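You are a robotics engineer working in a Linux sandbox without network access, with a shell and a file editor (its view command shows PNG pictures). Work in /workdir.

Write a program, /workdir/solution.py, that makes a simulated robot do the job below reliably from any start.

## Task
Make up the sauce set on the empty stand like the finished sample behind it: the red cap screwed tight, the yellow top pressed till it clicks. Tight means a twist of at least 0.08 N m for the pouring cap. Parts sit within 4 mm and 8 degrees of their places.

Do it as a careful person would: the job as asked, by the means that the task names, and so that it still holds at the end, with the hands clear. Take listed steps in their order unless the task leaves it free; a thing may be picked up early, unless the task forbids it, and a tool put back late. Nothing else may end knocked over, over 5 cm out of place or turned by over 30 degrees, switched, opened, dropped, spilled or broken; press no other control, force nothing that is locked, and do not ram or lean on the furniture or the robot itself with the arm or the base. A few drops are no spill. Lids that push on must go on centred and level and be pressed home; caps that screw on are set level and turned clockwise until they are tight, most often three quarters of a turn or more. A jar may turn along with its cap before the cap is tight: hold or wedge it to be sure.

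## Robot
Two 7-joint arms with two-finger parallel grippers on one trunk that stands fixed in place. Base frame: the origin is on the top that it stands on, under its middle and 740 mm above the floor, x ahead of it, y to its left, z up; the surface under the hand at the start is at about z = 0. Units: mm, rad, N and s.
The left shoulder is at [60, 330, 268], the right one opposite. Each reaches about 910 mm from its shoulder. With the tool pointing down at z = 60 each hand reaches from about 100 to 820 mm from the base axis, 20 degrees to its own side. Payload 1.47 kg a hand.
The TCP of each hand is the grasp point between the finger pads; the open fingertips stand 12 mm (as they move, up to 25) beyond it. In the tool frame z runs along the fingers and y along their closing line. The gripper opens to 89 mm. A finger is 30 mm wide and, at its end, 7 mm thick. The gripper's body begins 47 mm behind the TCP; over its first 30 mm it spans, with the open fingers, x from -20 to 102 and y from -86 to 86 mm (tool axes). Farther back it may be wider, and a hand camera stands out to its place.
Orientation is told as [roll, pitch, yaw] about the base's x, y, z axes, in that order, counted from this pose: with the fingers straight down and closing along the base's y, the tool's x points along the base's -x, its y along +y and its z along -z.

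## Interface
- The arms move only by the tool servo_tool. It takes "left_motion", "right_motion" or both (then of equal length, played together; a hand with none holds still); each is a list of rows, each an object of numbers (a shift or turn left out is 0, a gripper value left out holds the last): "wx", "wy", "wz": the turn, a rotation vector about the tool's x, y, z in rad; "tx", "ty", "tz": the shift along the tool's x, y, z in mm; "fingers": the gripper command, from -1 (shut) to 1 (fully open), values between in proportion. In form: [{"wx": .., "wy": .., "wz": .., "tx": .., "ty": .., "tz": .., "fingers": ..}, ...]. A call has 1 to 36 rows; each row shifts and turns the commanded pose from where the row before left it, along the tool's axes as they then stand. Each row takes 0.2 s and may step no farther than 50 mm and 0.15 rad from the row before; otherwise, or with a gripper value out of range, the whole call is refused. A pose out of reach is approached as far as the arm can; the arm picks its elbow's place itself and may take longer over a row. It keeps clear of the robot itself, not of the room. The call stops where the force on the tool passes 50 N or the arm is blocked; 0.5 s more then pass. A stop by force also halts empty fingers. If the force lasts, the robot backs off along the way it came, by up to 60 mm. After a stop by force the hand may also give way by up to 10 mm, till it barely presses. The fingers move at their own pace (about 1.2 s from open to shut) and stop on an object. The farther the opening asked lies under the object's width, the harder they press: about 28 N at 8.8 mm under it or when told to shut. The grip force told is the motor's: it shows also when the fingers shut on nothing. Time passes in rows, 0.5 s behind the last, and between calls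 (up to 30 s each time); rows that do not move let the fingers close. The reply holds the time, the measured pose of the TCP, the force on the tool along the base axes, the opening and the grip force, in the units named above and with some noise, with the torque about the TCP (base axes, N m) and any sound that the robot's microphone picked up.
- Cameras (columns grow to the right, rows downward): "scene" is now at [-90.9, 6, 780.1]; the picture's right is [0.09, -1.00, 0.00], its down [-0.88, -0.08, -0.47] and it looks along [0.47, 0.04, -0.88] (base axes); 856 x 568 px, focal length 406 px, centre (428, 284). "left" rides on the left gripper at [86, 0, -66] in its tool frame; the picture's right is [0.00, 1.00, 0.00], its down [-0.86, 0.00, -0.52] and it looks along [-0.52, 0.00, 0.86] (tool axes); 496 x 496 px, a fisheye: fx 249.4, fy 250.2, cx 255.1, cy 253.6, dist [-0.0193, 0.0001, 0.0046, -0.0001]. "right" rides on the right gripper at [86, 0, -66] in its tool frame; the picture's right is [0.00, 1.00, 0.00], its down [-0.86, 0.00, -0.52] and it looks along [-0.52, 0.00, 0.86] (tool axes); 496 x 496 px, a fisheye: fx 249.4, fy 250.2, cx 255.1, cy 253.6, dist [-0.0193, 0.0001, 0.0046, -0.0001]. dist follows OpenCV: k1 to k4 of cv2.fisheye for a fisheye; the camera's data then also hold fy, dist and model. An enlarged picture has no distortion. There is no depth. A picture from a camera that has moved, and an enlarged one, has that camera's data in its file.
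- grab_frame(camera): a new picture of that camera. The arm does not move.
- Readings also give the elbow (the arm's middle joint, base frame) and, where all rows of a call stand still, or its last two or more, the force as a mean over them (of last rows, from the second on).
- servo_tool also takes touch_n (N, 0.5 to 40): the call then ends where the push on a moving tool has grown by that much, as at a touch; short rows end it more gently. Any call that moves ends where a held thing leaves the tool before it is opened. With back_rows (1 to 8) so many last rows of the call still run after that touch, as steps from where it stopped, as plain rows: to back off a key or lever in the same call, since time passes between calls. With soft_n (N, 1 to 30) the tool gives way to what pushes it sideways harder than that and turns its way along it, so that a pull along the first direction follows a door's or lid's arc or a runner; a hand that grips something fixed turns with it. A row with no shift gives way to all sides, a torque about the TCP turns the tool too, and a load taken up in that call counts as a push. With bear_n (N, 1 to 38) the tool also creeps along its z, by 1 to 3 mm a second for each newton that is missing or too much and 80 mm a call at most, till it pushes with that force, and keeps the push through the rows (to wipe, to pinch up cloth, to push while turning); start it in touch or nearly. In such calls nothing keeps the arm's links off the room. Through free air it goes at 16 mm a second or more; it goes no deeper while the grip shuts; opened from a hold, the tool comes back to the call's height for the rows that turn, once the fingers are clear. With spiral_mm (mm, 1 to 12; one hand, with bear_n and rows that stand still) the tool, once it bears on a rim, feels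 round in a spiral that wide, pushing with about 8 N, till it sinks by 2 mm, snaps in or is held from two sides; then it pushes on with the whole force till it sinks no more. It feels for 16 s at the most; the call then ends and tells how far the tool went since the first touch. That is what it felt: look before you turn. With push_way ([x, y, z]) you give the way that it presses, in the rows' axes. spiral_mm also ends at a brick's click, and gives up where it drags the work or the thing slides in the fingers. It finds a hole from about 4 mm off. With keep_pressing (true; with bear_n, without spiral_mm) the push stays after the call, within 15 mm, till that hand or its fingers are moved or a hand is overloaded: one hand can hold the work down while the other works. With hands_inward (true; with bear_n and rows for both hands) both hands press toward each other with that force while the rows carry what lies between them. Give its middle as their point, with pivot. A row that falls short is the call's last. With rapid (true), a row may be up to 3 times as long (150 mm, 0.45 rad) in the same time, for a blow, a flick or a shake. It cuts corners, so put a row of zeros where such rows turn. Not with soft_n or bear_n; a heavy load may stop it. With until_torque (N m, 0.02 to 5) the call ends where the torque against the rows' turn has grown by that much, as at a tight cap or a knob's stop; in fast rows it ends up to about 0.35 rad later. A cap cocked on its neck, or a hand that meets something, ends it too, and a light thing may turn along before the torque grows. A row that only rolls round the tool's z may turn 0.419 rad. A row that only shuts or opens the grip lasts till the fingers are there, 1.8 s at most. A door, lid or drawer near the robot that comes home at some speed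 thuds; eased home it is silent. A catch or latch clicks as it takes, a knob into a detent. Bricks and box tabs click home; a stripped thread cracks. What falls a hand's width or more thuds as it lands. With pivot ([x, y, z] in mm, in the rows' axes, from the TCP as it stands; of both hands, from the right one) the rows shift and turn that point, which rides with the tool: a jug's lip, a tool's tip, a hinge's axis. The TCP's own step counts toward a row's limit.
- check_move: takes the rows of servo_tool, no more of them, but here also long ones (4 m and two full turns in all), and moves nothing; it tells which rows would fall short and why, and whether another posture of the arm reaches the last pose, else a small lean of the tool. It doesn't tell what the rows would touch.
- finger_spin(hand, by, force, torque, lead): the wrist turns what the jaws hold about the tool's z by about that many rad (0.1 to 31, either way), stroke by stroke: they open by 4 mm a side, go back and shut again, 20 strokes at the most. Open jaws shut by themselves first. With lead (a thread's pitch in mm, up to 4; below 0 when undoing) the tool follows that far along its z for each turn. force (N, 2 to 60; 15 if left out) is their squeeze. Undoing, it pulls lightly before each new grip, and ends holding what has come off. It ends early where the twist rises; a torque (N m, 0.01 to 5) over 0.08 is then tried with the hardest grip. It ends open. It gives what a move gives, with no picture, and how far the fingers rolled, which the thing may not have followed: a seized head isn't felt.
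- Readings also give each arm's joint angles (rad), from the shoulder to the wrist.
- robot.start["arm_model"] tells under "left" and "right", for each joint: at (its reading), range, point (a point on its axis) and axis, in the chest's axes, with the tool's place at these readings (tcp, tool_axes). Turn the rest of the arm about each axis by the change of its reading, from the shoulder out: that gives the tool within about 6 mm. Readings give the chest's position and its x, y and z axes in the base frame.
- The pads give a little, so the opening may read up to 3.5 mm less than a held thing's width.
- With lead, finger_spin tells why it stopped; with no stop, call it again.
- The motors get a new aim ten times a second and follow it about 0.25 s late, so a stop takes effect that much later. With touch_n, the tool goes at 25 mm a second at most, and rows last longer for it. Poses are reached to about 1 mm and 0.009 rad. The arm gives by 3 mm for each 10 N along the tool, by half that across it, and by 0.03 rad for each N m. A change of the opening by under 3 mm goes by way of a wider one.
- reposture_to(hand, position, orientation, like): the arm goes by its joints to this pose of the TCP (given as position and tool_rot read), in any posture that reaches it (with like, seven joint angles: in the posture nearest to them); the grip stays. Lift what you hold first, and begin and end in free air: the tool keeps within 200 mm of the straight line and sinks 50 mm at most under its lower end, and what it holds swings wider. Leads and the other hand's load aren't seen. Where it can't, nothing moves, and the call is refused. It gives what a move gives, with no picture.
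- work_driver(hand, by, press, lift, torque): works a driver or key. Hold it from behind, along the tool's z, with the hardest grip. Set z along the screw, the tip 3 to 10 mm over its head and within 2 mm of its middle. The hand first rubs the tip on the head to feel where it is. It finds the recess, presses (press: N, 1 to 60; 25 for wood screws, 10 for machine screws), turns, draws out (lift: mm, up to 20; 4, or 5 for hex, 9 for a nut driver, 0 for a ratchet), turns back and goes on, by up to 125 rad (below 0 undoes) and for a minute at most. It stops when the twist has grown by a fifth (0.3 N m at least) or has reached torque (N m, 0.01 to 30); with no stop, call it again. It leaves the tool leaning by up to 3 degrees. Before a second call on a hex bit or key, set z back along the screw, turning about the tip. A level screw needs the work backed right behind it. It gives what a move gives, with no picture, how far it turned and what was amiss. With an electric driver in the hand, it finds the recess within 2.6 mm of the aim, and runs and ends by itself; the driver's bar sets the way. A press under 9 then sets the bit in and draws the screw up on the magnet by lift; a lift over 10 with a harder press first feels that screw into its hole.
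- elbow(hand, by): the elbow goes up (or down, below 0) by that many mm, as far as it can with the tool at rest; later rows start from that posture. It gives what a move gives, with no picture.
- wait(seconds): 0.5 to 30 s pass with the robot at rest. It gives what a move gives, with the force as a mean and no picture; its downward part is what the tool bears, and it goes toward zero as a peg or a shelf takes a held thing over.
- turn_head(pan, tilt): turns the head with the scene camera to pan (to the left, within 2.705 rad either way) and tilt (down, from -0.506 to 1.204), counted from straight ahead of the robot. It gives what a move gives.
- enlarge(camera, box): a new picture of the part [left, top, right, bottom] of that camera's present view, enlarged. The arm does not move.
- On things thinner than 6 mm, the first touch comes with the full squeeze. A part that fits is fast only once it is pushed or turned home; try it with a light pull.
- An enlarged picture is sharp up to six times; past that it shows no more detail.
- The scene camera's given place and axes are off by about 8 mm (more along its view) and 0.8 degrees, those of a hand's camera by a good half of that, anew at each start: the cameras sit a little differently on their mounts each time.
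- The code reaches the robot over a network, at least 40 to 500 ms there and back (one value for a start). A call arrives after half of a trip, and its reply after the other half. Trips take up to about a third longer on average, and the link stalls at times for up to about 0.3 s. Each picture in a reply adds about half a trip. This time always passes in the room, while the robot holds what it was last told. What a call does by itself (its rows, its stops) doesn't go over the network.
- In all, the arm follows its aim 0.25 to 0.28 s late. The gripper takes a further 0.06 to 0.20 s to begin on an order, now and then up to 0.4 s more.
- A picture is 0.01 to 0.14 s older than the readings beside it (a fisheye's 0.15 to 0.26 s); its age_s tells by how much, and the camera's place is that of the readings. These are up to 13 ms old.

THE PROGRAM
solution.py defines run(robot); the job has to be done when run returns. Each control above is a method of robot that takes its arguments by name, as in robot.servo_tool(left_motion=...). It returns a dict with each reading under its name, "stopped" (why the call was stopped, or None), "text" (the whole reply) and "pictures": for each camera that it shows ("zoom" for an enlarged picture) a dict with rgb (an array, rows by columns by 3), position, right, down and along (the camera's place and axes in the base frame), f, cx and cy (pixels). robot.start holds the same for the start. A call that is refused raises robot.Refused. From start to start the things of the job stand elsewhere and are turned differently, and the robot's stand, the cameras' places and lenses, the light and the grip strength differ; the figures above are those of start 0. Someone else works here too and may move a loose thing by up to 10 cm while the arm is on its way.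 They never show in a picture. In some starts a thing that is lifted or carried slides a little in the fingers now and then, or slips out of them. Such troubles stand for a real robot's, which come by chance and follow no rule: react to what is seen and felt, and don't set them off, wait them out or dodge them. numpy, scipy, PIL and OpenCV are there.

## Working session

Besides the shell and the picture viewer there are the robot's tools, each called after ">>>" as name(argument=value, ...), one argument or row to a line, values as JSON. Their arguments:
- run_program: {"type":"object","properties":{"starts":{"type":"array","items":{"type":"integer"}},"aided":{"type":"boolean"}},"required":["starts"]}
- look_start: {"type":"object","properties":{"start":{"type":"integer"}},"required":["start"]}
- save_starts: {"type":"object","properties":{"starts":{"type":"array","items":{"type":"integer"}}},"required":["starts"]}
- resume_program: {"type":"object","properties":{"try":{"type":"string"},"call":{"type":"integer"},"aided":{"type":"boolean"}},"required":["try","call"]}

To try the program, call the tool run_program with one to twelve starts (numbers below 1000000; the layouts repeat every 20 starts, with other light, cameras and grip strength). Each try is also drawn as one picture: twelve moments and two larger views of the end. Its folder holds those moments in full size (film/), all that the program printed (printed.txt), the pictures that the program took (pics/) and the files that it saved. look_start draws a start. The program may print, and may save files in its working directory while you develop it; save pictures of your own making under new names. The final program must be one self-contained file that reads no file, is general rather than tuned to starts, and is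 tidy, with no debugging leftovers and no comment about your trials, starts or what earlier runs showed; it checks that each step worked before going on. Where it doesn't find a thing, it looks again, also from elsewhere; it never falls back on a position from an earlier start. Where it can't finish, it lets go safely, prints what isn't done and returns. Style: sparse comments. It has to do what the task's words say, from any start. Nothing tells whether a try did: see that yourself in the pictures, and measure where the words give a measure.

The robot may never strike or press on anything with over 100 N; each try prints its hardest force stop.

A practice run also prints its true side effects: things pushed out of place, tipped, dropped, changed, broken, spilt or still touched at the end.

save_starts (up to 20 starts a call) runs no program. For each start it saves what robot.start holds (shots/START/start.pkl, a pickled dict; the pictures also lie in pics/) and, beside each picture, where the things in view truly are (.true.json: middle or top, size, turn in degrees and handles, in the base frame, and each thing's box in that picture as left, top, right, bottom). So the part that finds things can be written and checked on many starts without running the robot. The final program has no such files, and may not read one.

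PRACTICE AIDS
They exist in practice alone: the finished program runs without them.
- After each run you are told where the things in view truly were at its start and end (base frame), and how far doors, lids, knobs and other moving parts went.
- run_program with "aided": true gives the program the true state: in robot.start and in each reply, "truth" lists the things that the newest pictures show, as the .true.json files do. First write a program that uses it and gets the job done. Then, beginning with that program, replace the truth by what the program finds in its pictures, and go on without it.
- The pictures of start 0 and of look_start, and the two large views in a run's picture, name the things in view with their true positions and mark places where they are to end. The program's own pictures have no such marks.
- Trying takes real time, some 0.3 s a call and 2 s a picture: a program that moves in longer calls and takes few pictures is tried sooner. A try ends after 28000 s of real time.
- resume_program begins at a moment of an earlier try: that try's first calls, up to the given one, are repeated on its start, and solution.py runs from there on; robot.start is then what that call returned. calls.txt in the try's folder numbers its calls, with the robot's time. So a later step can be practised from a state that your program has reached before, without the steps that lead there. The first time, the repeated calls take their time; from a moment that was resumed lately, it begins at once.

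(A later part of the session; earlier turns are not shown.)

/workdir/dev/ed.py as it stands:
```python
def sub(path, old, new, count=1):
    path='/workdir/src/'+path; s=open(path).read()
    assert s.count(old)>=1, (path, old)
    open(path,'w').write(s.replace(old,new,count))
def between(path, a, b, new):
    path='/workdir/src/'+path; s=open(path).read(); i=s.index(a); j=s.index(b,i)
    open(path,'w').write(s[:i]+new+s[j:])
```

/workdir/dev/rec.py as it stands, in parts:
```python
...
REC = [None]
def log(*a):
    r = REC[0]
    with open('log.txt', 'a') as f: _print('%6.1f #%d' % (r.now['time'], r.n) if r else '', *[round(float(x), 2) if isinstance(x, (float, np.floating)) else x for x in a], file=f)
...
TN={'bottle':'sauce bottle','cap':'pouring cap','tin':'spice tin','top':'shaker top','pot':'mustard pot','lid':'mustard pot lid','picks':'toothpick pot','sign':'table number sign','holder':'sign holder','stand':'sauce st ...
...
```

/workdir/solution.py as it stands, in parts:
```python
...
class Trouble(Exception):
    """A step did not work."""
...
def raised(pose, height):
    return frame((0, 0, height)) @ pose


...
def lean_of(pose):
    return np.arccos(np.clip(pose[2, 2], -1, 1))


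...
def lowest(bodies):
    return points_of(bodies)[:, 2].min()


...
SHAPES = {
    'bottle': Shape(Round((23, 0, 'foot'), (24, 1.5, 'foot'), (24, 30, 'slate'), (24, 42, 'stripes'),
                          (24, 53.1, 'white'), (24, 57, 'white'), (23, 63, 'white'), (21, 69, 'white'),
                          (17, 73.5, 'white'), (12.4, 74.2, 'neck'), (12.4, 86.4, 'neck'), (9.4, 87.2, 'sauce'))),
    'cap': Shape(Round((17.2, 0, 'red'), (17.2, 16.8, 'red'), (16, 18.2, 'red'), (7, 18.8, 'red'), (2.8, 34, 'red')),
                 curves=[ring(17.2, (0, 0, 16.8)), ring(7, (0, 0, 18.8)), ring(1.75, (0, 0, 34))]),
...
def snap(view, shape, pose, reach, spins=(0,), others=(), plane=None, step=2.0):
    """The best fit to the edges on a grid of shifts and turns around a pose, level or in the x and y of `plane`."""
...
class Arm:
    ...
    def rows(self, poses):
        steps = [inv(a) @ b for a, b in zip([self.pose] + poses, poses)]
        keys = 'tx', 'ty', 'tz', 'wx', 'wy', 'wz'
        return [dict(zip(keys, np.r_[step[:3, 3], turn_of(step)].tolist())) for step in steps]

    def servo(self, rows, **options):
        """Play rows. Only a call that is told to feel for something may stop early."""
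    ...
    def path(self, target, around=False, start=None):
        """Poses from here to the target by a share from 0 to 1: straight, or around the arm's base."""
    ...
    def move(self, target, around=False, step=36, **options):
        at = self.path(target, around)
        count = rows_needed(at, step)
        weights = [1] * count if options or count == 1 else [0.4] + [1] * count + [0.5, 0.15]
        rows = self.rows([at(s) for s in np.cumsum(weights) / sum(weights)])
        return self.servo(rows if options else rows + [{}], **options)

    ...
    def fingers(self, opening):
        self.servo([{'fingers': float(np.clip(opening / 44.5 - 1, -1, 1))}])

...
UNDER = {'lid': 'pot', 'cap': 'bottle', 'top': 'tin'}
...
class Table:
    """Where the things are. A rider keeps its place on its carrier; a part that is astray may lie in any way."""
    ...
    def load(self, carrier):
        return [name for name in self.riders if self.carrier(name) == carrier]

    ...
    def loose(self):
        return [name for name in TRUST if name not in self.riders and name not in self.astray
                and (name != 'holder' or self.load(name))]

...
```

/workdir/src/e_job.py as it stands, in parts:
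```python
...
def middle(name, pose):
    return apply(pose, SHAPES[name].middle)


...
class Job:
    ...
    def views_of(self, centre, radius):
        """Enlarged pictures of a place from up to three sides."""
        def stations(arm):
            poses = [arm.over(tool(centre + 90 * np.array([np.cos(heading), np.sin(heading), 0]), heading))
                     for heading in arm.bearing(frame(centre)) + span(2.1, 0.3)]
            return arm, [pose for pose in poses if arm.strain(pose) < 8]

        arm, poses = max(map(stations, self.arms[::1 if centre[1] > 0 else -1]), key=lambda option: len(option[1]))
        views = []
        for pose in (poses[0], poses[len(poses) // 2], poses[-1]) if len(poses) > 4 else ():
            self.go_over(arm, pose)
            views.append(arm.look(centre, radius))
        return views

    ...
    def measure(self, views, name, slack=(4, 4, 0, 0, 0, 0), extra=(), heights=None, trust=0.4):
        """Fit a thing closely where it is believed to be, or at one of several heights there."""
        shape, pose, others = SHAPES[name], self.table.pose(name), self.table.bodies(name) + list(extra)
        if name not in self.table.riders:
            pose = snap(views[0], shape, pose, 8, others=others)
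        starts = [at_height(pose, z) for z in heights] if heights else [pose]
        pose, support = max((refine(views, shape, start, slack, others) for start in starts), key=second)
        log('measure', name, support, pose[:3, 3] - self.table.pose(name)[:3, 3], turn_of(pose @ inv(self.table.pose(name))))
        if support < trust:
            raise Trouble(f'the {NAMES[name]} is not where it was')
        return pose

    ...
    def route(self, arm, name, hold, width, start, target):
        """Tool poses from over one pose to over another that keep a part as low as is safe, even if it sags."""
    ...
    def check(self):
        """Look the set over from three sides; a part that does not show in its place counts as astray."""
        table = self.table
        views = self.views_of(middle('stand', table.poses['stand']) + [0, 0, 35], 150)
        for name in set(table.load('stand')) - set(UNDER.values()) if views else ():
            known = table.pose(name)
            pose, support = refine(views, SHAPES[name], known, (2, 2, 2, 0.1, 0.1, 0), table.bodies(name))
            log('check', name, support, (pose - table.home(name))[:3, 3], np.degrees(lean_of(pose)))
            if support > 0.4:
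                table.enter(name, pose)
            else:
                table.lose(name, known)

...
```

```bash
cd /workdir; cat > dev/sum.sh <<'E'
# usage: sum.sh RUNPREFIX : short digest of the logs
for d in /workdir/runs/$1*; do echo "== $(basename $d)"; awk '
/HELD|STEP|label True|gripped|holding|stroke|grasp|hold plan|cpu| route | front 0.[6-9]/ {next}
/TRUTH held/ {last=$0; next}
/ hold [a-z]+ 0/ { s=$0; gsub(/[][]/," ",s); split(s,a," "); if (a[5]<0.55 || a[8]<-1.5 || a[8]>1.5 || a[9]>3) {print last; print substr($0,1,90)}; next}
/ measure / { if ($5<0.55) print; next}
/ check [a-z]+ 0/ { if ($5<0.6) print; next}
/ sign 0/ { if ($4<0.6) print; next}
/ down / { if ($6>1.5 || $6<-1.5) {n++; if (n<400 && ($6<6 || $6>22)) print}; next}
/ inspect | press | top \[|heard.: .snap| cap True/ {next}
/FINAL/ { s=$0; gsub(/[][]/," ",s); split(s,a," "); if (a[5]*a[5]+a[6]*a[6]>9 || a[7]>1.6 || a[7]<-1.5 || a[9]>4 || a[9]<-4 || a[11]>2) print; next}
{print}' $(ls $d/log.txt 2>/dev/null || echo $d/printed.txt) | cut -c1-210; done
E
sh dev/sum.sh 026; grep -h " check " runs/026*/log.txt
```

```text
== 026_start41
 108.0 #54    REPLY servo_tool {'stopped': 'stopped in row 8 (left hand): the held thing left the tool; the commanded pose is now the measured one'}
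 108.0 #54 >>> Trouble: stopped in row 8 (left hand): the held thing left the tool; the commanded pose is now the measured one.
 131.7 #70 hunt tin 180 3 0.68 (array([430.12, 317.91,  24.48]), 179.14494229639365)
 157.4 #79 hunt tin 15 3 0.56 (array([430.23, 317.7 ,  30.36]), 0.10972830917708458)
 737.1 #436 down sign True 2.15 [-0.2 -0.1  0.4] [0.9  0.08]
 762.4 #453 >>> The sauce set is made up.
== 026_start46
 671.2 #411 down sign True 1.62 [ 0.  -0.2 -0.2] [ 0.17 -0.39]
 700.3 #429 >>> The sauce set is made up.
== 026_start48
 254.8 #163    REPLY servo_tool {'stopped': 'stopped in row 8 (right hand): the held thing left the tool; the commanded pose is now the measured one'}
 254.8 #163 >>> Trouble: stopped in row 8 (right hand): the held thing left the tool; the commanded pose is now the measured one.
 277.9 #179 hunt picks 180 3 0.58 (array([384.95,  19.  ,  33.6 ]), 0.39351528078882786)
 299.3 #189 hunt picks 15 3 0.55 (array([384.42,  18.56,  33.22]), 0.6044627116981621)
 634.3 #416    REPLY check_move {'left hand would fall short': "row 2 (row 2: the arm would meet the robot's body; short by 17.0 mm and 0.0 rad; another posture of the arm reaches the last pose)"}
 634.3 #416 >>> Trouble: the left arm cannot take the table sign that way.
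 675.5 #448 measure sign 0.0 [ 0.    7.32 -0.48] [0.01 0.   0.  ]
 675.5 #448 >>> Trouble: the table sign is not where it was.
 693.4 #462 hunt sign 180 3 0.74 (array([296.18,  43.67,  67.67]), 0.38646838241540193)
 727.5 #471 hunt sign 15 3 0.74 (array([296.03,  43.66,  67.84]), 0.1952219377453627)
 758.8 #481 >>> The sauce set is made up.
== 026_start58
  97.0 #57    TRUTH held tin err [  3.51  -0.99 -23.68] tilt 1 vs 0.36 yaw 3.0 vs -0.56
  97.0 #57 hold tin 0.66 [  2.85  -2.51 -22.82] 0.36 [0.26 0.28 0.27 0.29 0.28 0.32 0.66 0
 105.8 #61 down tin True 1.7 [-0.2 -0.2  1.4] [-0.11 -0.54]
 127.3 #78    TRUTH sauce bottle [125.0, -157.0, 44.0] -> [177.0, -157.0, 44.0] yaw -93.0 tilt 0
 127.3 #79 measure bottle 0.11 [ 1.71 -0.73  0.  ] [0. 0. 0.]
 127.3 #79 >>> Trouble: the sauce bottle is not where it was.
 203.2 #132    TRUTH held pot err [ 0.36 -0.12 -2.61] tilt 1 vs 0.46 yaw -126.0 vs 179.58
 203.2 #132 hold pot 0.59 [ 0.19 -1.   -2.67] 0.46 [0.38 0.59 0.58 0.58 0.58 0.11 0.11 0.1
 507.7 #338 down top True 4.65 [-0.2  0.6  0.5] [0.51 0.12]
 581.5 #398 down sign True 23.18 [-0.8  0.2  1. ] [-0.32 -0.03]
 594.3 #408 down sign True 1.94 [-1.   0.1  1. ] [ 0.57 -0.67]
 619.4 #426 >>> The sauce set is made up.
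 740.8 #440 STEP check 740.8
 757.3 #452 check top 0.92 [ 0.6  -0.13  0.44] 1.56
 757.3 #452 check sign 0.79 [ 0.46 -0.19  0.32] 0.08
 757.3 #452 check cap 0.86 [-0.4  -0.52  0.64] 0.1
 757.3 #452 check lid 0.81 [ 0.14 -1.46 -0.04] 0.58
 757.3 #452 check picks 0.82 [ 1.53 -0.74  0.86] 1.07
 674.9 #415 STEP check 674.9
 695.1 #428 check picks 0.81 [0.71 1.08 0.82] 0.28
 695.1 #428 check top 0.93 [0.81 0.05 0.61] 1.14
 695.1 #428 check sign 0.75 [-0.15  0.32  0.2 ] 0.13
 695.1 #428 check cap 0.83 [0.54 0.66 0.81] 0.41
 695.1 #428 check lid 0.78 [-0.61  0.23  0.17] 0.3
 727.5 #471 STEP check 727.5
 754.1 #480 check cap 0.86 [ 0.18 -0.9   0.49] 0.23
 754.1 #480 check picks 0.83 [ 0.77 -2.74  1.18] 1.47
 754.1 #480 check sign 0.75 [ 0.84 -1.17 -0.2 ] 0.26
 754.1 #480 check lid 0.81 [ 0.6  -1.45 -0.12] 0.08
 754.1 #480 check top 0.94 [-0.13 -1.68  0.31] 1.19
 597.6 #412 STEP check 597.6
 615.1 #425 check sign 0.75 [-0.52  1.48 -0.17] 0.02
 615.1 #425 check top 0.92 [0.3  0.69 1.65] 1.46
 615.1 #425 check cap 0.85 [-0.72  1.13  0.5 ] 0.39
 615.1 #425 check picks 0.83 [1.37 0.71 0.75] 0.73
 615.1 #425 check lid 0.74 [ 0.15 -0.16 -0.15] 0.09
```

```bash
cd /workdir; for s in 58 46; do grep -v HELD runs/026_start$s/log.txt | awk '/STEP top/,/STEP sign/' | cut -c1-170; done; grep -h "FINAL top" runs/02[46]*/log.txt; grep -v HELD runs/026_start48/log.txt | awk '/STEP sign/,/STEP check/' | cut -c1-200
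```

```text
 472.3 #310 STEP top 472.3
 472.3 #310 grasp top 2.48 37 ('right', 135.0, 0.0)
 481.8 #317 measure top 0.78 [0.26 0.12 0.  ] [0. 0. 0.]
 486.3 #319 measure top 0.81 [-0.03  0.01  0.  ] [0. 0. 0.]
 489.6 #322 measure top 0.73 [ 0.46 -0.04  0.  ] [0. 0. 0.]
 491.1 #323 gripped top 37.3 28.1
 491.1 #324 measure top 0.66 [-0.96  0.37  0.  ] [0. 0. 0.]
 493.3 #325 route [ 24.  24.  24.  24.  39.  54.  56.  81. 100. 100. 100. 100.]
 497.4 #328    TRUTH held top err [0.65 0.1  0.3 ] tilt 0 vs 0.11 yaw -147.0 vs -45.03
 497.4 #329    TRUTH held top err [0.65 0.1  0.3 ] tilt 0 vs 0.11 yaw -147.0 vs -45.03
 497.4 #329 hold top 0.64 [ 0.54 -0.29 -0.32] 0.11 [0.64 0.61 0.61 0.61 0.29 0.55 0.44 0.52 0.51 0.51 0.49 0.52]
 499.5 #331    TRUTH held top err [ 0.11 -0.21 -0.17] tilt 0 vs 0.11 yaw -147.0 vs -44.98
 499.5 #331 hold top 0.69 [-0.16 -0.16  0.07] 0.11 [0.69 0.67 0.67 0.66 0.23]
 499.5 #331 measure stand 0.67 [0.6  0.88 0.  ] [0. 0. 0.]
 499.5 #331 measure tin 0.6 [-0.15  0.73  0.  ] [0. 0. 0.]
 507.7 #338 down top True 4.65 [-0.2  0.6  0.5] [0.51 0.12]
 509.4 #340    TRUTH held top err [-0.16  0.65  0.65] tilt 0 vs 0.4 yaw -147.0 vs -44.98
 509.4 #340 hold top 0.68 [ 0.03  0.07 -0.03] 0.4 [0.68 0.66 0.65 0.65 0.26]
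 509.4 #340 measure stand 0.66 [ 0. -0.  0.] [0. 0. 0.]
 509.4 #340 measure tin 0.59 [0.14 0.01 0.  ] [ 0.  0. -0.]
 518.8 #347 down top True -0.88 [0.7 0.1 1.2] [0.04 0.79]
 521.6 #350 measure stand 0.77 [-0.17  0.23  0.  ] [ 0.  0. -0.]
 521.6 #350 measure top 0.87 [-0.08  1.37 -0.11] [ 0.  0. -0.]
 521.6 #350 inspect top [0.08 1.14 1.89] 0.0 0.0
 521.6 #350 STEP click 521.6
 536.6 #361 measure stand 0.87 [0.02 0.95 0.  ] [0. 0. 0.]
 536.6 #361 measure top 0.94 [-0.43 -0.52  1.23] [0. 0. 0.]
 543.4 #365    REPLY servo_tool {'heard': 'snap'}
 543.4 #365 press [-0.09 -0.2  -0.44] [0.7 0.7 1.1] snap
 545.7 #366 press [ 0.71 -0.7  -0.14] [-0.3  0.   1.2] snap
 549.2 #369 measure stand 0.86 [-0.4   0.11  0.  ] [ 0.  0. -0.]
 549.2 #369 measure top 0.94 [ 0.11 -0.94  0.82] [ 0.  0. -0.]
 549.2 #369 top [0.19 0.19 2.71]
 549.2 #369 STEP sign 549.2
 537.8 #320 STEP top 537.8
 537.8 #320 grasp top 1.86 37 ('right', 90.0, 0.0)
 546.4 #327 measure top 0.78 [ 0.36 -0.06  0.  ] [0. 0. 0.]
 551.7 #329 measure top 0.91 [-0.2   0.13  0.  ] [0. 0. 0.]
 556.7 #333 measure top 0.79 [-0.01 -0.08  0.  ] [0. 0. 0.]
 558.6 #334 gripped top 36.6 28.1
 558.6 #335 measure top 0.73 [-0.39  0.02  0.  ] [0. 0. 0.]
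 561.2 #336 route [ 24.  24.  24.  24.  24.  24.  24.  24.  24.  24.  24.  24.  24.  40.  56.  81.  86.  95. 100. 100. 100.]
 567.4 #339    TRUTH held top err [ 0.09 -0.78 -0.5 ] tilt 0 vs 0.06 yaw -162.0 vs -3.67
 567.4 #340    TRUTH held top err [ 0.09 -0.78 -0.5 ] tilt 0 vs 0.06 yaw -162.0 vs -3.67
 567.4 #340 hold top 0.78 [ 0.09 -0.57 -0.09] 0.06 [0.78 0.77 0.77 0.77 0.35]
 569.8 #342    TRUTH held top err [0.78 0.19 0.49] tilt 0 vs 0.08 yaw -162.0 vs -3.67
 569.8 #342 hold top 0.78 [-0.2   0.16  0.07] 0.08 [0.78 0.76 0.75 0.75 0.33]
 569.8 #342 measure stand 0.71 [-1.07 -0.17  0.  ] [0. 0. 0.]
 569.8 #342 measure tin 0.59 [-0.54  0.53  0.  ] [0. 0. 0.]
 580.5 #349 down top True -0.63 [-0.1  0.   1. ] [0.65 0.75]
 583.5 #352 measure stand 0.79 [0.16 0.07 0.  ] [ 0.  0. -0.]
 583.5 #352 measure top 0.93 [0.56 0.94 0.3 ] [ 0.  0. -0.]
 583.5 #352 inspect top [0.39 0.86 2.3 ] 0.0 0.0
 583.5 #352 STEP click 583.5
 600.1 #363 measure stand 0.83 [-0.43 -0.27  0.  ] [ 0.  0. -0.]
 600.1 #363 measure top 0.94 [ 0.06 -0.92  0.73] [0. 0. 0.]
 612.5 #371 press [-0.71 -0.87 -0.46] [0.8 0.  1.7] 
 615.4 #372    REPLY servo_tool {'heard': 'snap'}
 615.4 #372 press [-0.31 -0.37 -1.56] [ 0.4 -0.3 -0.2] snap
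 619.2 #375 measure stand 0.84 [ 0.12 -0.01  0.  ] [ 0.  0. -0.]
 619.2 #375 measure top 0.94 [ 0.52 -1.53 -0.66] [ 0.  0. -0.]
 619.2 #375 top [ 0.91 -0.67  1.34]
 619.2 #375 STEP sign 619.2
 734.8 #414 FINAL top [-0.28 -1.16  0.  ] turn 0.0 tilt 0
 658.0 #393 FINAL top [-0.28 -0.8   0.  ] turn 0.0 tilt 0
 753.6 #426 FINAL top [-0.58 -0.72  1.  ] turn 0.0 tilt 0
 708.9 #409 FINAL top [ 0.23 -0.13  0.  ] turn 0.0 tilt 0
 737.4 #474 FINAL top [0.64 0.17 0.  ] turn 0.0 tilt 0
 813.8 #415 FINAL top [ 0.58 -0.28  0.  ] turn 0.0 tilt 0
 838.9 #463 FINAL top [-0.42  1.72  0.  ] turn 0.0 tilt 0
 729.6 #435 FINAL top [ 0.59 -1.41  0.  ] turn 0.0 tilt 0
 843.4 #435 FINAL top [ 1.23 -0.13  0.  ] turn 0.0 tilt 0
1193.6 #712 FINAL top [-0.42 -0.28  0.  ] turn 0.0 tilt 0
 674.9 #398 FINAL top [0.42 1.28 0.  ] turn 0.0 tilt 0
 769.9 #387 FINAL top [0.59 0.41 0.  ] turn 0.0 tilt 0
 762.4 #453 FINAL top [0.72 0.84 0.  ] turn 0.0 tilt 0
 700.3 #429 FINAL top [0.72 0.2  0.  ] turn 0.0 tilt 0
 758.8 #481 FINAL top [-0.36  0.17  0.  ] turn 0.0 tilt 0
 619.4 #426 FINAL top [-0.42  0.72  1.  ] turn 0.0 tilt 0
 628.7 #410 STEP sign 628.7
 628.7 #410 grasp sign 10.19 6 ('left', -52.830541990368445, 0.9600000000000004)
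 634.3 #416    REPLY check_move {'left hand would fall short': "row 2 (row 2: the arm would meet the robot's body; short by 17.0 mm and 0.0 rad; another posture of the arm reaches the last pose)"}
 634.3 #416 >>> Trouble: the left arm cannot take the table sign that way.
 638.6 #419 STEP sign 638.6
 638.6 #419 grasp sign 11.54 6 ('left', 127.3362663681483, 0.9600000000000004)
 644.5 #426 measure sign 0.78 [ 0.71 -0.77  0.  ] [0.01 0.   0.01]
 646.4 #428 measure sign 0.76 [-0.13 -0.16  0.  ] [-0.01 -0.   -0.01]
 650.0 #431 measure sign 0.78 [-0.19  0.26  0.  ] [ 0. -0. -0.]
 652.7 #433 gripped sign 6.0 27.4
 652.7 #434 measure sign 0.79 [ 0.45 -0.37  0.  ] [-0.    0.    0.02]
 655.0 #435 route [66. 66. 66. 66. 66. 66. 66. 42. 42. 42. 42. 42. 42. 42. 42. 42. 42. 42. 66. 66. 66. 72. 72. 72. 72. 72. 72. 72. 72.]
 662.3 #438    TRUTH held sign err [-0.18 -1.65 -5.35] tilt 1 vs 0.39 yaw 93.0 vs 94.31
 662.3 #439    TRUTH held sign err [-0.18 -1.65 -5.35] tilt 1 vs 0.39 yaw 93.0 vs 94.31
 662.3 #439 hold sign 0.83 [-0.92 -0.2   0.06] 0.39 [0.83 0.8  0.81 0.8  0.8  0.71 0.66 0.62 0.48]
 665.0 #441    TRUTH held sign err [ 0.53 -1.82 -5.06] tilt 1 vs 0.41 yaw 93.0 vs 94.4
 665.0 #441 measure stand 0.71 [-1.34  1.71  0.  ] [0. 0. 0.]
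 665.0 #442    TRUTH held sign err [ 0.53 -1.82 -5.06] tilt 1 vs 0.41 yaw 93.0 vs 94.4
 665.0 #442 front 0.84 [ 1.11 -2.87  7.87] [0.17 0.75 0.06]
 665.0 #442 sign 0.69 [ 0.29 -3.95 -6.03] [-0.05 -2.82 -4.75] [0.03 0.01 0.18]
 672.6 #444 down sign True 0.61 [-1.2  0.2  0.1] [ 0.77 -0.26]
 675.5 #447 measure stand 0.73 [ 0.57 -0.07  0.  ] [ 0.  0. -0.]
 675.5 #448 front 0.85 [ 0.46 -2.9   8.33] [-0.28 -0.52 -0.19]
 675.5 #448 measure sign 0.0 [ 0.    7.32 -0.48] [0.01 0.   0.  ]
 675.5 #448 >>> Trouble: the table sign is not where it was.
 682.5 #453 STEP sign 682.5
 693.4 #462 hunt sign 180 3 0.74 (array([296.18,  43.67,  67.67]), 0.38646838241540193)
 727.5 #471 hunt sign 15 3 0.74 (array([296.03,  43.66,  67.84]), 0.1952219377453627)
 727.5 #471 STEP check 727.5
```

```bash
cd /workdir; cat > /tmp/e2.py <<'E'
import sys; sys.path.insert(0,'dev')
from ed import *
J='e_job.py'
sub(J,"        if name not in self.table.riders:\n            pose = snap(","        if name in self.table.loose():\n            pose = snap(")
sub(J,"""        for name in set(table.load('stand')) - set(UNDER.values()) if views else ():
""","""        table.poses['stand'] = self.measure(views, 'stand', (2, 2, 0, 0, 0, 0.01))
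        for name in set(table.load('stand')) - set(UNDER.values()):
""")
sub(J,"""        views = []
        for pose in (poses[0], poses[len(poses) // 2], poses[-1]) if len(poses) > 4 else ():
""","""        views = []
        for pose in (poses[0], poses[len(poses) // 2], poses[-1]) if len(poses) > 2 else ():
""")
E
python3 /tmp/e2.py; cat > dev/p_slip.py <<'E'

_carry=Job.carry
def _slip(self,target):
    arm,name,hold=self.held
    if not hasattr(self,'rng'):
        seed=int(abs(self.rig.robot.start['pictures']['scene']['f'])*1000)%100000+SEED; self.rng=np.random.default_rng(seed)
        self.victims=set(self.rng.choice(VICTIMS,COUNT,replace=False)); log('VICTIMS',self.victims)
    if name not in self.victims: return _carry(self,target)
    self.victims.discard(name)
    way=self.route(arm,name,hold,arm.width,arm.pose,target); extra=self.rng.choice(EXTRA); way=[raised(p,extra) for p in way]
    k=int(self.rng.integers(1,len(way)-1)); arm.move(way[0]); rows=arm.rows(way[1:k+3])
    rows[k-1]['fingers']=float((arm.width+5)/44.5-1); arm.servo(rows); arm.fingers(arm.width-12)
    log('INJECT',name,k,len(way),'height',lowest([(SHAPES[name],way[k]@hold)]),way[k][:2,3])
    raise Trouble('injected slip')
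Job.carry=_slip
_enter=Table.enter
def _enter2(self,name,pose):
    t=REC[0].T.get(TN[name]); _enter(self,name,pose)
    if t and name not in self.riders: log('ENTER',name,'astray' if name in self.astray else 'standing',middle(name,pose),'err',middle(name,pose)-t['centre'],'lean',np.degrees(lean_of(pose)),'true',t['tilt'])
Table.enter=_enter2
E
cat > dev/slip.sh <<'E'
# usage: slip.sh SEED COUNT "VICTIMS" "EXTRA"
cd /workdir; cat src/*.py dev/rec.py dev/p_slip.py > solution.py; echo "SEED,COUNT,VICTIMS,EXTRA=$1,$2,'$3'.split(),[$4]" >> solution.py; python3 -c "import solution"
E
sh dev/slip.sh 0 5 "tin bottle pot picks lid cap top sign" "0,40,70"
```

```text
(no output)
```

>>> run_program(
  starts=[0,1,2,3],
  aided=true,
)

```text
start 0: the program ran to its end; ended at 3865 s after 1607 calls; force stops 0; side effects: set pourer on the floor; picture: runs/027_start0/film.png
truly, at the start (base frame, mm): sauce stand middle [340.0, 87.0, 15.0], turned -84.0 degrees; sauce bottle middle [260.0, -216.0, 44.0], turned 34.0 degrees; spice tin middle [353.0, 323.0, 31.0], turned 80.0 degrees; mustard pot middle [434.0, -171.0, 23.0], turned -32.0 degrees; toothpick pot middle [469.0, 266.0, 33.0], turned -18.0 degrees; table number sign middle [261.0, 344.0, 66.0], turned -68.0 degrees; mustard pot lid middle [476.0, 98.0, 14.0], turned -76.0 degrees; pouring cap middle [213.0, 164.0, 17.0], turned -40.0 degrees; shaker top middle [178.0, -215.0, 7.0], turned 169.0 degrees; sample mustard pot lid middle [564.0, 30.0, 63.0], turned -90.0 degrees; sample toothpick pot middle [564.0, -30.0, 43.0], turned -90.0 degrees; sample pouring cap middle [564.0, 162.0, 101.0], turned -90.0 degrees; sample shaker top middle [564.0, 94.0, 69.0], turned 0.0 degrees;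 sample mustard pot middle [564.0, 30.0, 33.0], turned -90.0 degrees; sign holder middle [261.0, 344.0, 12.0], turned -68.0 degrees; sample card middle [580.0, -180.0, 35.0], turned -90.0 degrees
truly, at the end (base frame, mm): sauce stand middle [345.0, 84.0, 15.0], turned -83.0 degrees; sauce bottle middle [318.0, 173.0, 54.0], turned 146.0 degrees; spice tin middle [327.0, 104.0, 41.0], turned -171.0 degrees; mustard pot middle [371.0, -343.0, 20.0], turned 60.0 degrees; toothpick pot middle [421.0, 109.0, 14.0], turned -19.0 degrees; table number sign middle [379.0, 87.0, 68.0], turned 97.0 degrees; mustard pot lid middle [476.0, 98.0, 14.0], turned -76.0 degrees; pouring cap middle [-516.0, 357.0, -721.0], turned 164.0 degrees; shaker top middle [327.0, 104.0, 69.0], turned 92.0 degrees; sign holder middle [261.0, 344.0, 12.0], turned -68.0 degrees; divider middle [90.0, -890.0, 36.0], turned -90.0 degrees; divider holder middle [90.0, -890.0, 11.0], turned -90.0 degrees
Trouble: injected slip.
Trouble: stopped in row 15 (left hand): the held thing left the tool; the commanded pose is now the measured o
Trouble: injected slip.
Trouble: injected slip.
Trouble: the toothpick pot is not to be seen.
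Trouble: injected slip.
Trouble: the red cap is not to be seen.
Trouble: injected slip.
Trouble: reposture_to was refused: it found no way there; nothing moved.
Trouble: the toothpick pot is not to be seen.
Trouble: the red cap is not to be seen.
Not done: pot, picks, lid, cap, screw

start 1: the program ran to its end; ended at 1763 s after 908 calls; force stops 0; side effects: none; picture: runs/027_start1/film.png
truly, at the start (base frame, mm): sauce stand middle [289.0, 34.0, 15.0], turned -104.0 degrees; sauce bottle middle [408.0, -193.0, 44.0], turned -84.0 degrees; spice tin middle [430.0, 351.0, 31.0], turned 158.0 degrees; mustard pot middle [196.0, -164.0, 23.0], turned 95.0 degrees; toothpick pot middle [457.0, 149.0, 33.0], turned -32.0 degrees; table number sign middle [271.0, 356.0, 66.0], turned -87.0 degrees; mustard pot lid middle [430.0, 27.0, 14.0], turned -66.0 degrees; pouring cap middle [279.0, 250.0, 17.0], turned -61.0 degrees; shaker top middle [292.0, -254.0, 7.0], turned 59.0 degrees; sample mustard pot lid middle [564.0, -20.0, 63.0], turned -90.0 degrees; sample toothpick pot middle [564.0, -80.0, 43.0], turned -90.0 degrees; sample shaker top middle [564.0, 44.0, 69.0], turned 0.0 degrees; sample mustard pot middle [564.0, -20.0, 33.0], turned -90.0 degrees; sample table number sign middle [614.0, 20.0, 68.0], turned -90.0 degrees; sample spice tin middle [564.0, 44.0, 41.0], turned 0.0 degrees; sample pouring cap middle [564.0, 112.0, 101.0], turned -90.0 degrees
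truly, at the end (base frame, mm): sauce stand middle [289.0, 34.0, 15.0], turned -104.0 degrees; sauce bottle middle [296.0, 128.0, 54.0], turned 52.0 degrees; spice tin middle [279.0, 61.0, 41.0], turned -14.0 degrees; mustard pot middle [264.0, -1.0, 33.0], turned 127.0 degrees; toothpick pot middle [250.0, -60.0, 43.0], turned 63.0 degrees; table number sign middle [322.0, 26.0, 68.0], turned 76.0 degrees; mustard pot lid middle [265.0, 0.0, 63.0], turned 121.0 degrees; pouring cap middle [296.0, 128.0, 101.0], turned 134.0 degrees; shaker top middle [279.0, 61.0, 69.0], turned 92.0 degrees; sign holder middle [271.0, 356.0, 12.0], turned -87.0 degrees
Trouble: injected slip.
Trouble: the sauce bottle or a thing beside it has moved.
Trouble: injected slip.
Trouble: injected slip.
Trouble: the hand touched something on its way to the toothpick pot.
Trouble: the toothpick pot has slipped out of the fingers.
Trouble: the toothpick pot has slipped out of the fingers.
Trouble: injected slip.
Trouble: injected slip.
The sauce set is made up.

start 2: the program ran to its end; ended at 1531 s after 872 calls; force stops 0; side effects: none; picture: runs/027_start2/film.png
truly, at the start (base frame, mm): sauce stand middle [295.0, -21.0, 15.0], turned -93.0 degrees; sauce bottle middle [202.0, -413.0, 44.0], turned 149.0 degrees; spice tin middle [422.0, 93.0, 31.0], turned -5.0 degrees; mustard pot middle [151.0, -128.0, 23.0], turned 119.0 degrees; toothpick pot middle [400.0, 14.0, 33.0], turned -11.0 degrees; table number sign middle [293.0, 282.0, 66.0], turned -93.0 degrees; mustard pot lid middle [329.0, -247.0, 14.0], turned -160.0 degrees; pouring cap middle [192.0, 195.0, 17.0], turned -161.0 degrees; shaker top middle [201.0, -257.0, 7.0], turned -92.0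 degrees; sample pouring cap middle [564.0, 62.0, 101.0], turned -90.0 degrees; sample shaker top middle [564.0, -6.0, 69.0], turned 0.0 degrees; sample sauce bottle middle [564.0, 62.0, 54.0], turned -90.0 degrees; sample spice tin middle [564.0, -6.0, 41.0], turned 0.0 degrees; sample mustard pot lid middle [564.0, -70.0, 63.0], turned -90.0 degrees; sample table number sign middle [614.0, -30.0, 68.0], turned -90.0 degrees; sample mustard pot middle [564.0, -70.0, 33.0], turned -90.0 degrees
truly, at the end (base frame, mm): sauce stand middle [295.0, -21.0, 15.0], turned -93.0 degrees; sauce bottle middle [285.0, 71.0, 54.0], turned -129.0 degrees; spice tin middle [281.0, 3.0, 41.0], turned 176.0 degrees; mustard pot middle [278.0, -60.0, 33.0], turned 14.0 degrees; toothpick pot middle [274.0, -120.0, 43.0], turned 75.0 degrees; table number sign middle [329.0, -24.0, 68.0], turned -93.0 degrees; mustard pot lid middle [278.0, -61.0, 63.0], turned 36.0 degrees; pouring cap middle [285.0, 71.0, 101.0], turned -154.0 degrees; shaker top middle [281.0, 3.0, 69.0], turned -20.0 degrees; sign holder middle [293.0, 282.0, 12.0], turned -93.0 degrees
Trouble: injected slip.
Trouble: injected slip.
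Trouble: stopped in row 2 (right hand): the held thing left the tool; the commanded pose is now the measured o
Trouble: the mustard pot is not where it was.
Trouble: injected slip.
Trouble: injected slip.
Trouble: injected slip.
The sauce set is made up.

start 3: the program ran to its end; ended at 2363 s after 1154 calls; force stops 0; side effects: none; picture: runs/027_start3/film.png
truly, at the start (base frame, mm): sauce stand middle [301.0, -46.0, 15.0], turned -90.0 degrees; sauce bottle middle [168.0, -244.0, 44.0], turned 84.0 degrees; spice tin middle [132.0, 66.0, 31.0], turned 23.0 degrees; mustard pot middle [456.0, -111.0, 23.0], turned -95.0 degrees; toothpick pot middle [385.0, 19.0, 33.0], turned -168.0 degrees; table number sign middle [271.0, 279.0, 66.0], turned -93.0 degrees; mustard pot lid middle [441.0, 189.0, 14.0], turned -161.0 degrees; pouring cap middle [312.0, 127.0, 17.0], turned -136.0 degrees; shaker top middle [420.0, -229.0, 7.0], turned -53.0 degrees; sample pouring cap middle [564.0, 62.0, 101.0], turned -90.0 degrees; sample sauce bottle middle [564.0, 62.0, 54.0], turned -90.0 degrees; sample mustard pot lid middle [564.0, -70.0, 63.0], turned -90.0 degrees; sample toothpick pot middle [564.0, -130.0, 43.0], turned -90.0 degrees; sample shaker top middle [564.0, -6.0, 69.0], turned 0.0 degrees; sample mustard pot middle [564.0, -70.0, 33.0], turned -90.0 degrees; sample spice tin middle [564.0, -6.0, 41.0], turned 0.0 degrees
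truly, at the end (base frame, mm): sauce stand middle [301.0, -45.0, 15.0], turned -90.0 degrees; sauce bottle middle [286.0, 48.0, 54.0], turned 110.0 degrees; spice tin middle [184.0, 75.0, 31.0], turned 167.0 degrees; mustard pot middle [284.0, -86.0, 33.0], turned 54.0 degrees; toothpick pot middle [284.0, -146.0, 43.0], turned -79.0 degrees; table number sign middle [335.0, -45.0, 68.0], turned 90.0 degrees; mustard pot lid middle [284.0, -87.0, 63.0], turned 83.0 degrees; pouring cap middle [286.0, 48.0, 101.0], turned -173.0 degrees; shaker top middle [420.0, -229.0, 7.0], turned -53.0 degrees; sign holder middle [270.0, 279.0, 12.0], turned -93.0 degrees
Trouble: injected slip.
Trouble: stopped in row 27 (right hand): the held thing left the tool; the commanded pose is now the measured 
Trouble: stopped in row 12 (left hand): the held thing left the tool; the commanded pose is now the measured o
Trouble: the left arm cannot take the spice tin that way.
Trouble: the spice tin is not where it was.
Trouble: the left arm cannot take the spice tin that way.
Trouble: the sauce bottle or a thing beside it has moved.
Trouble: injected slip.
Trouble: injected slip.
Trouble: injected slip.
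Trouble: the left arm cannot take the spice tin that way.
Trouble: the spice tin is not where it was.
Trouble: the spice tin is not where it was.
Trouble: the spice tin is not where it was.
Trouble: the spice tin is not where it was.
Trouble: the left arm cannot take the spice tin that way.
Not done: tin, top, click
```

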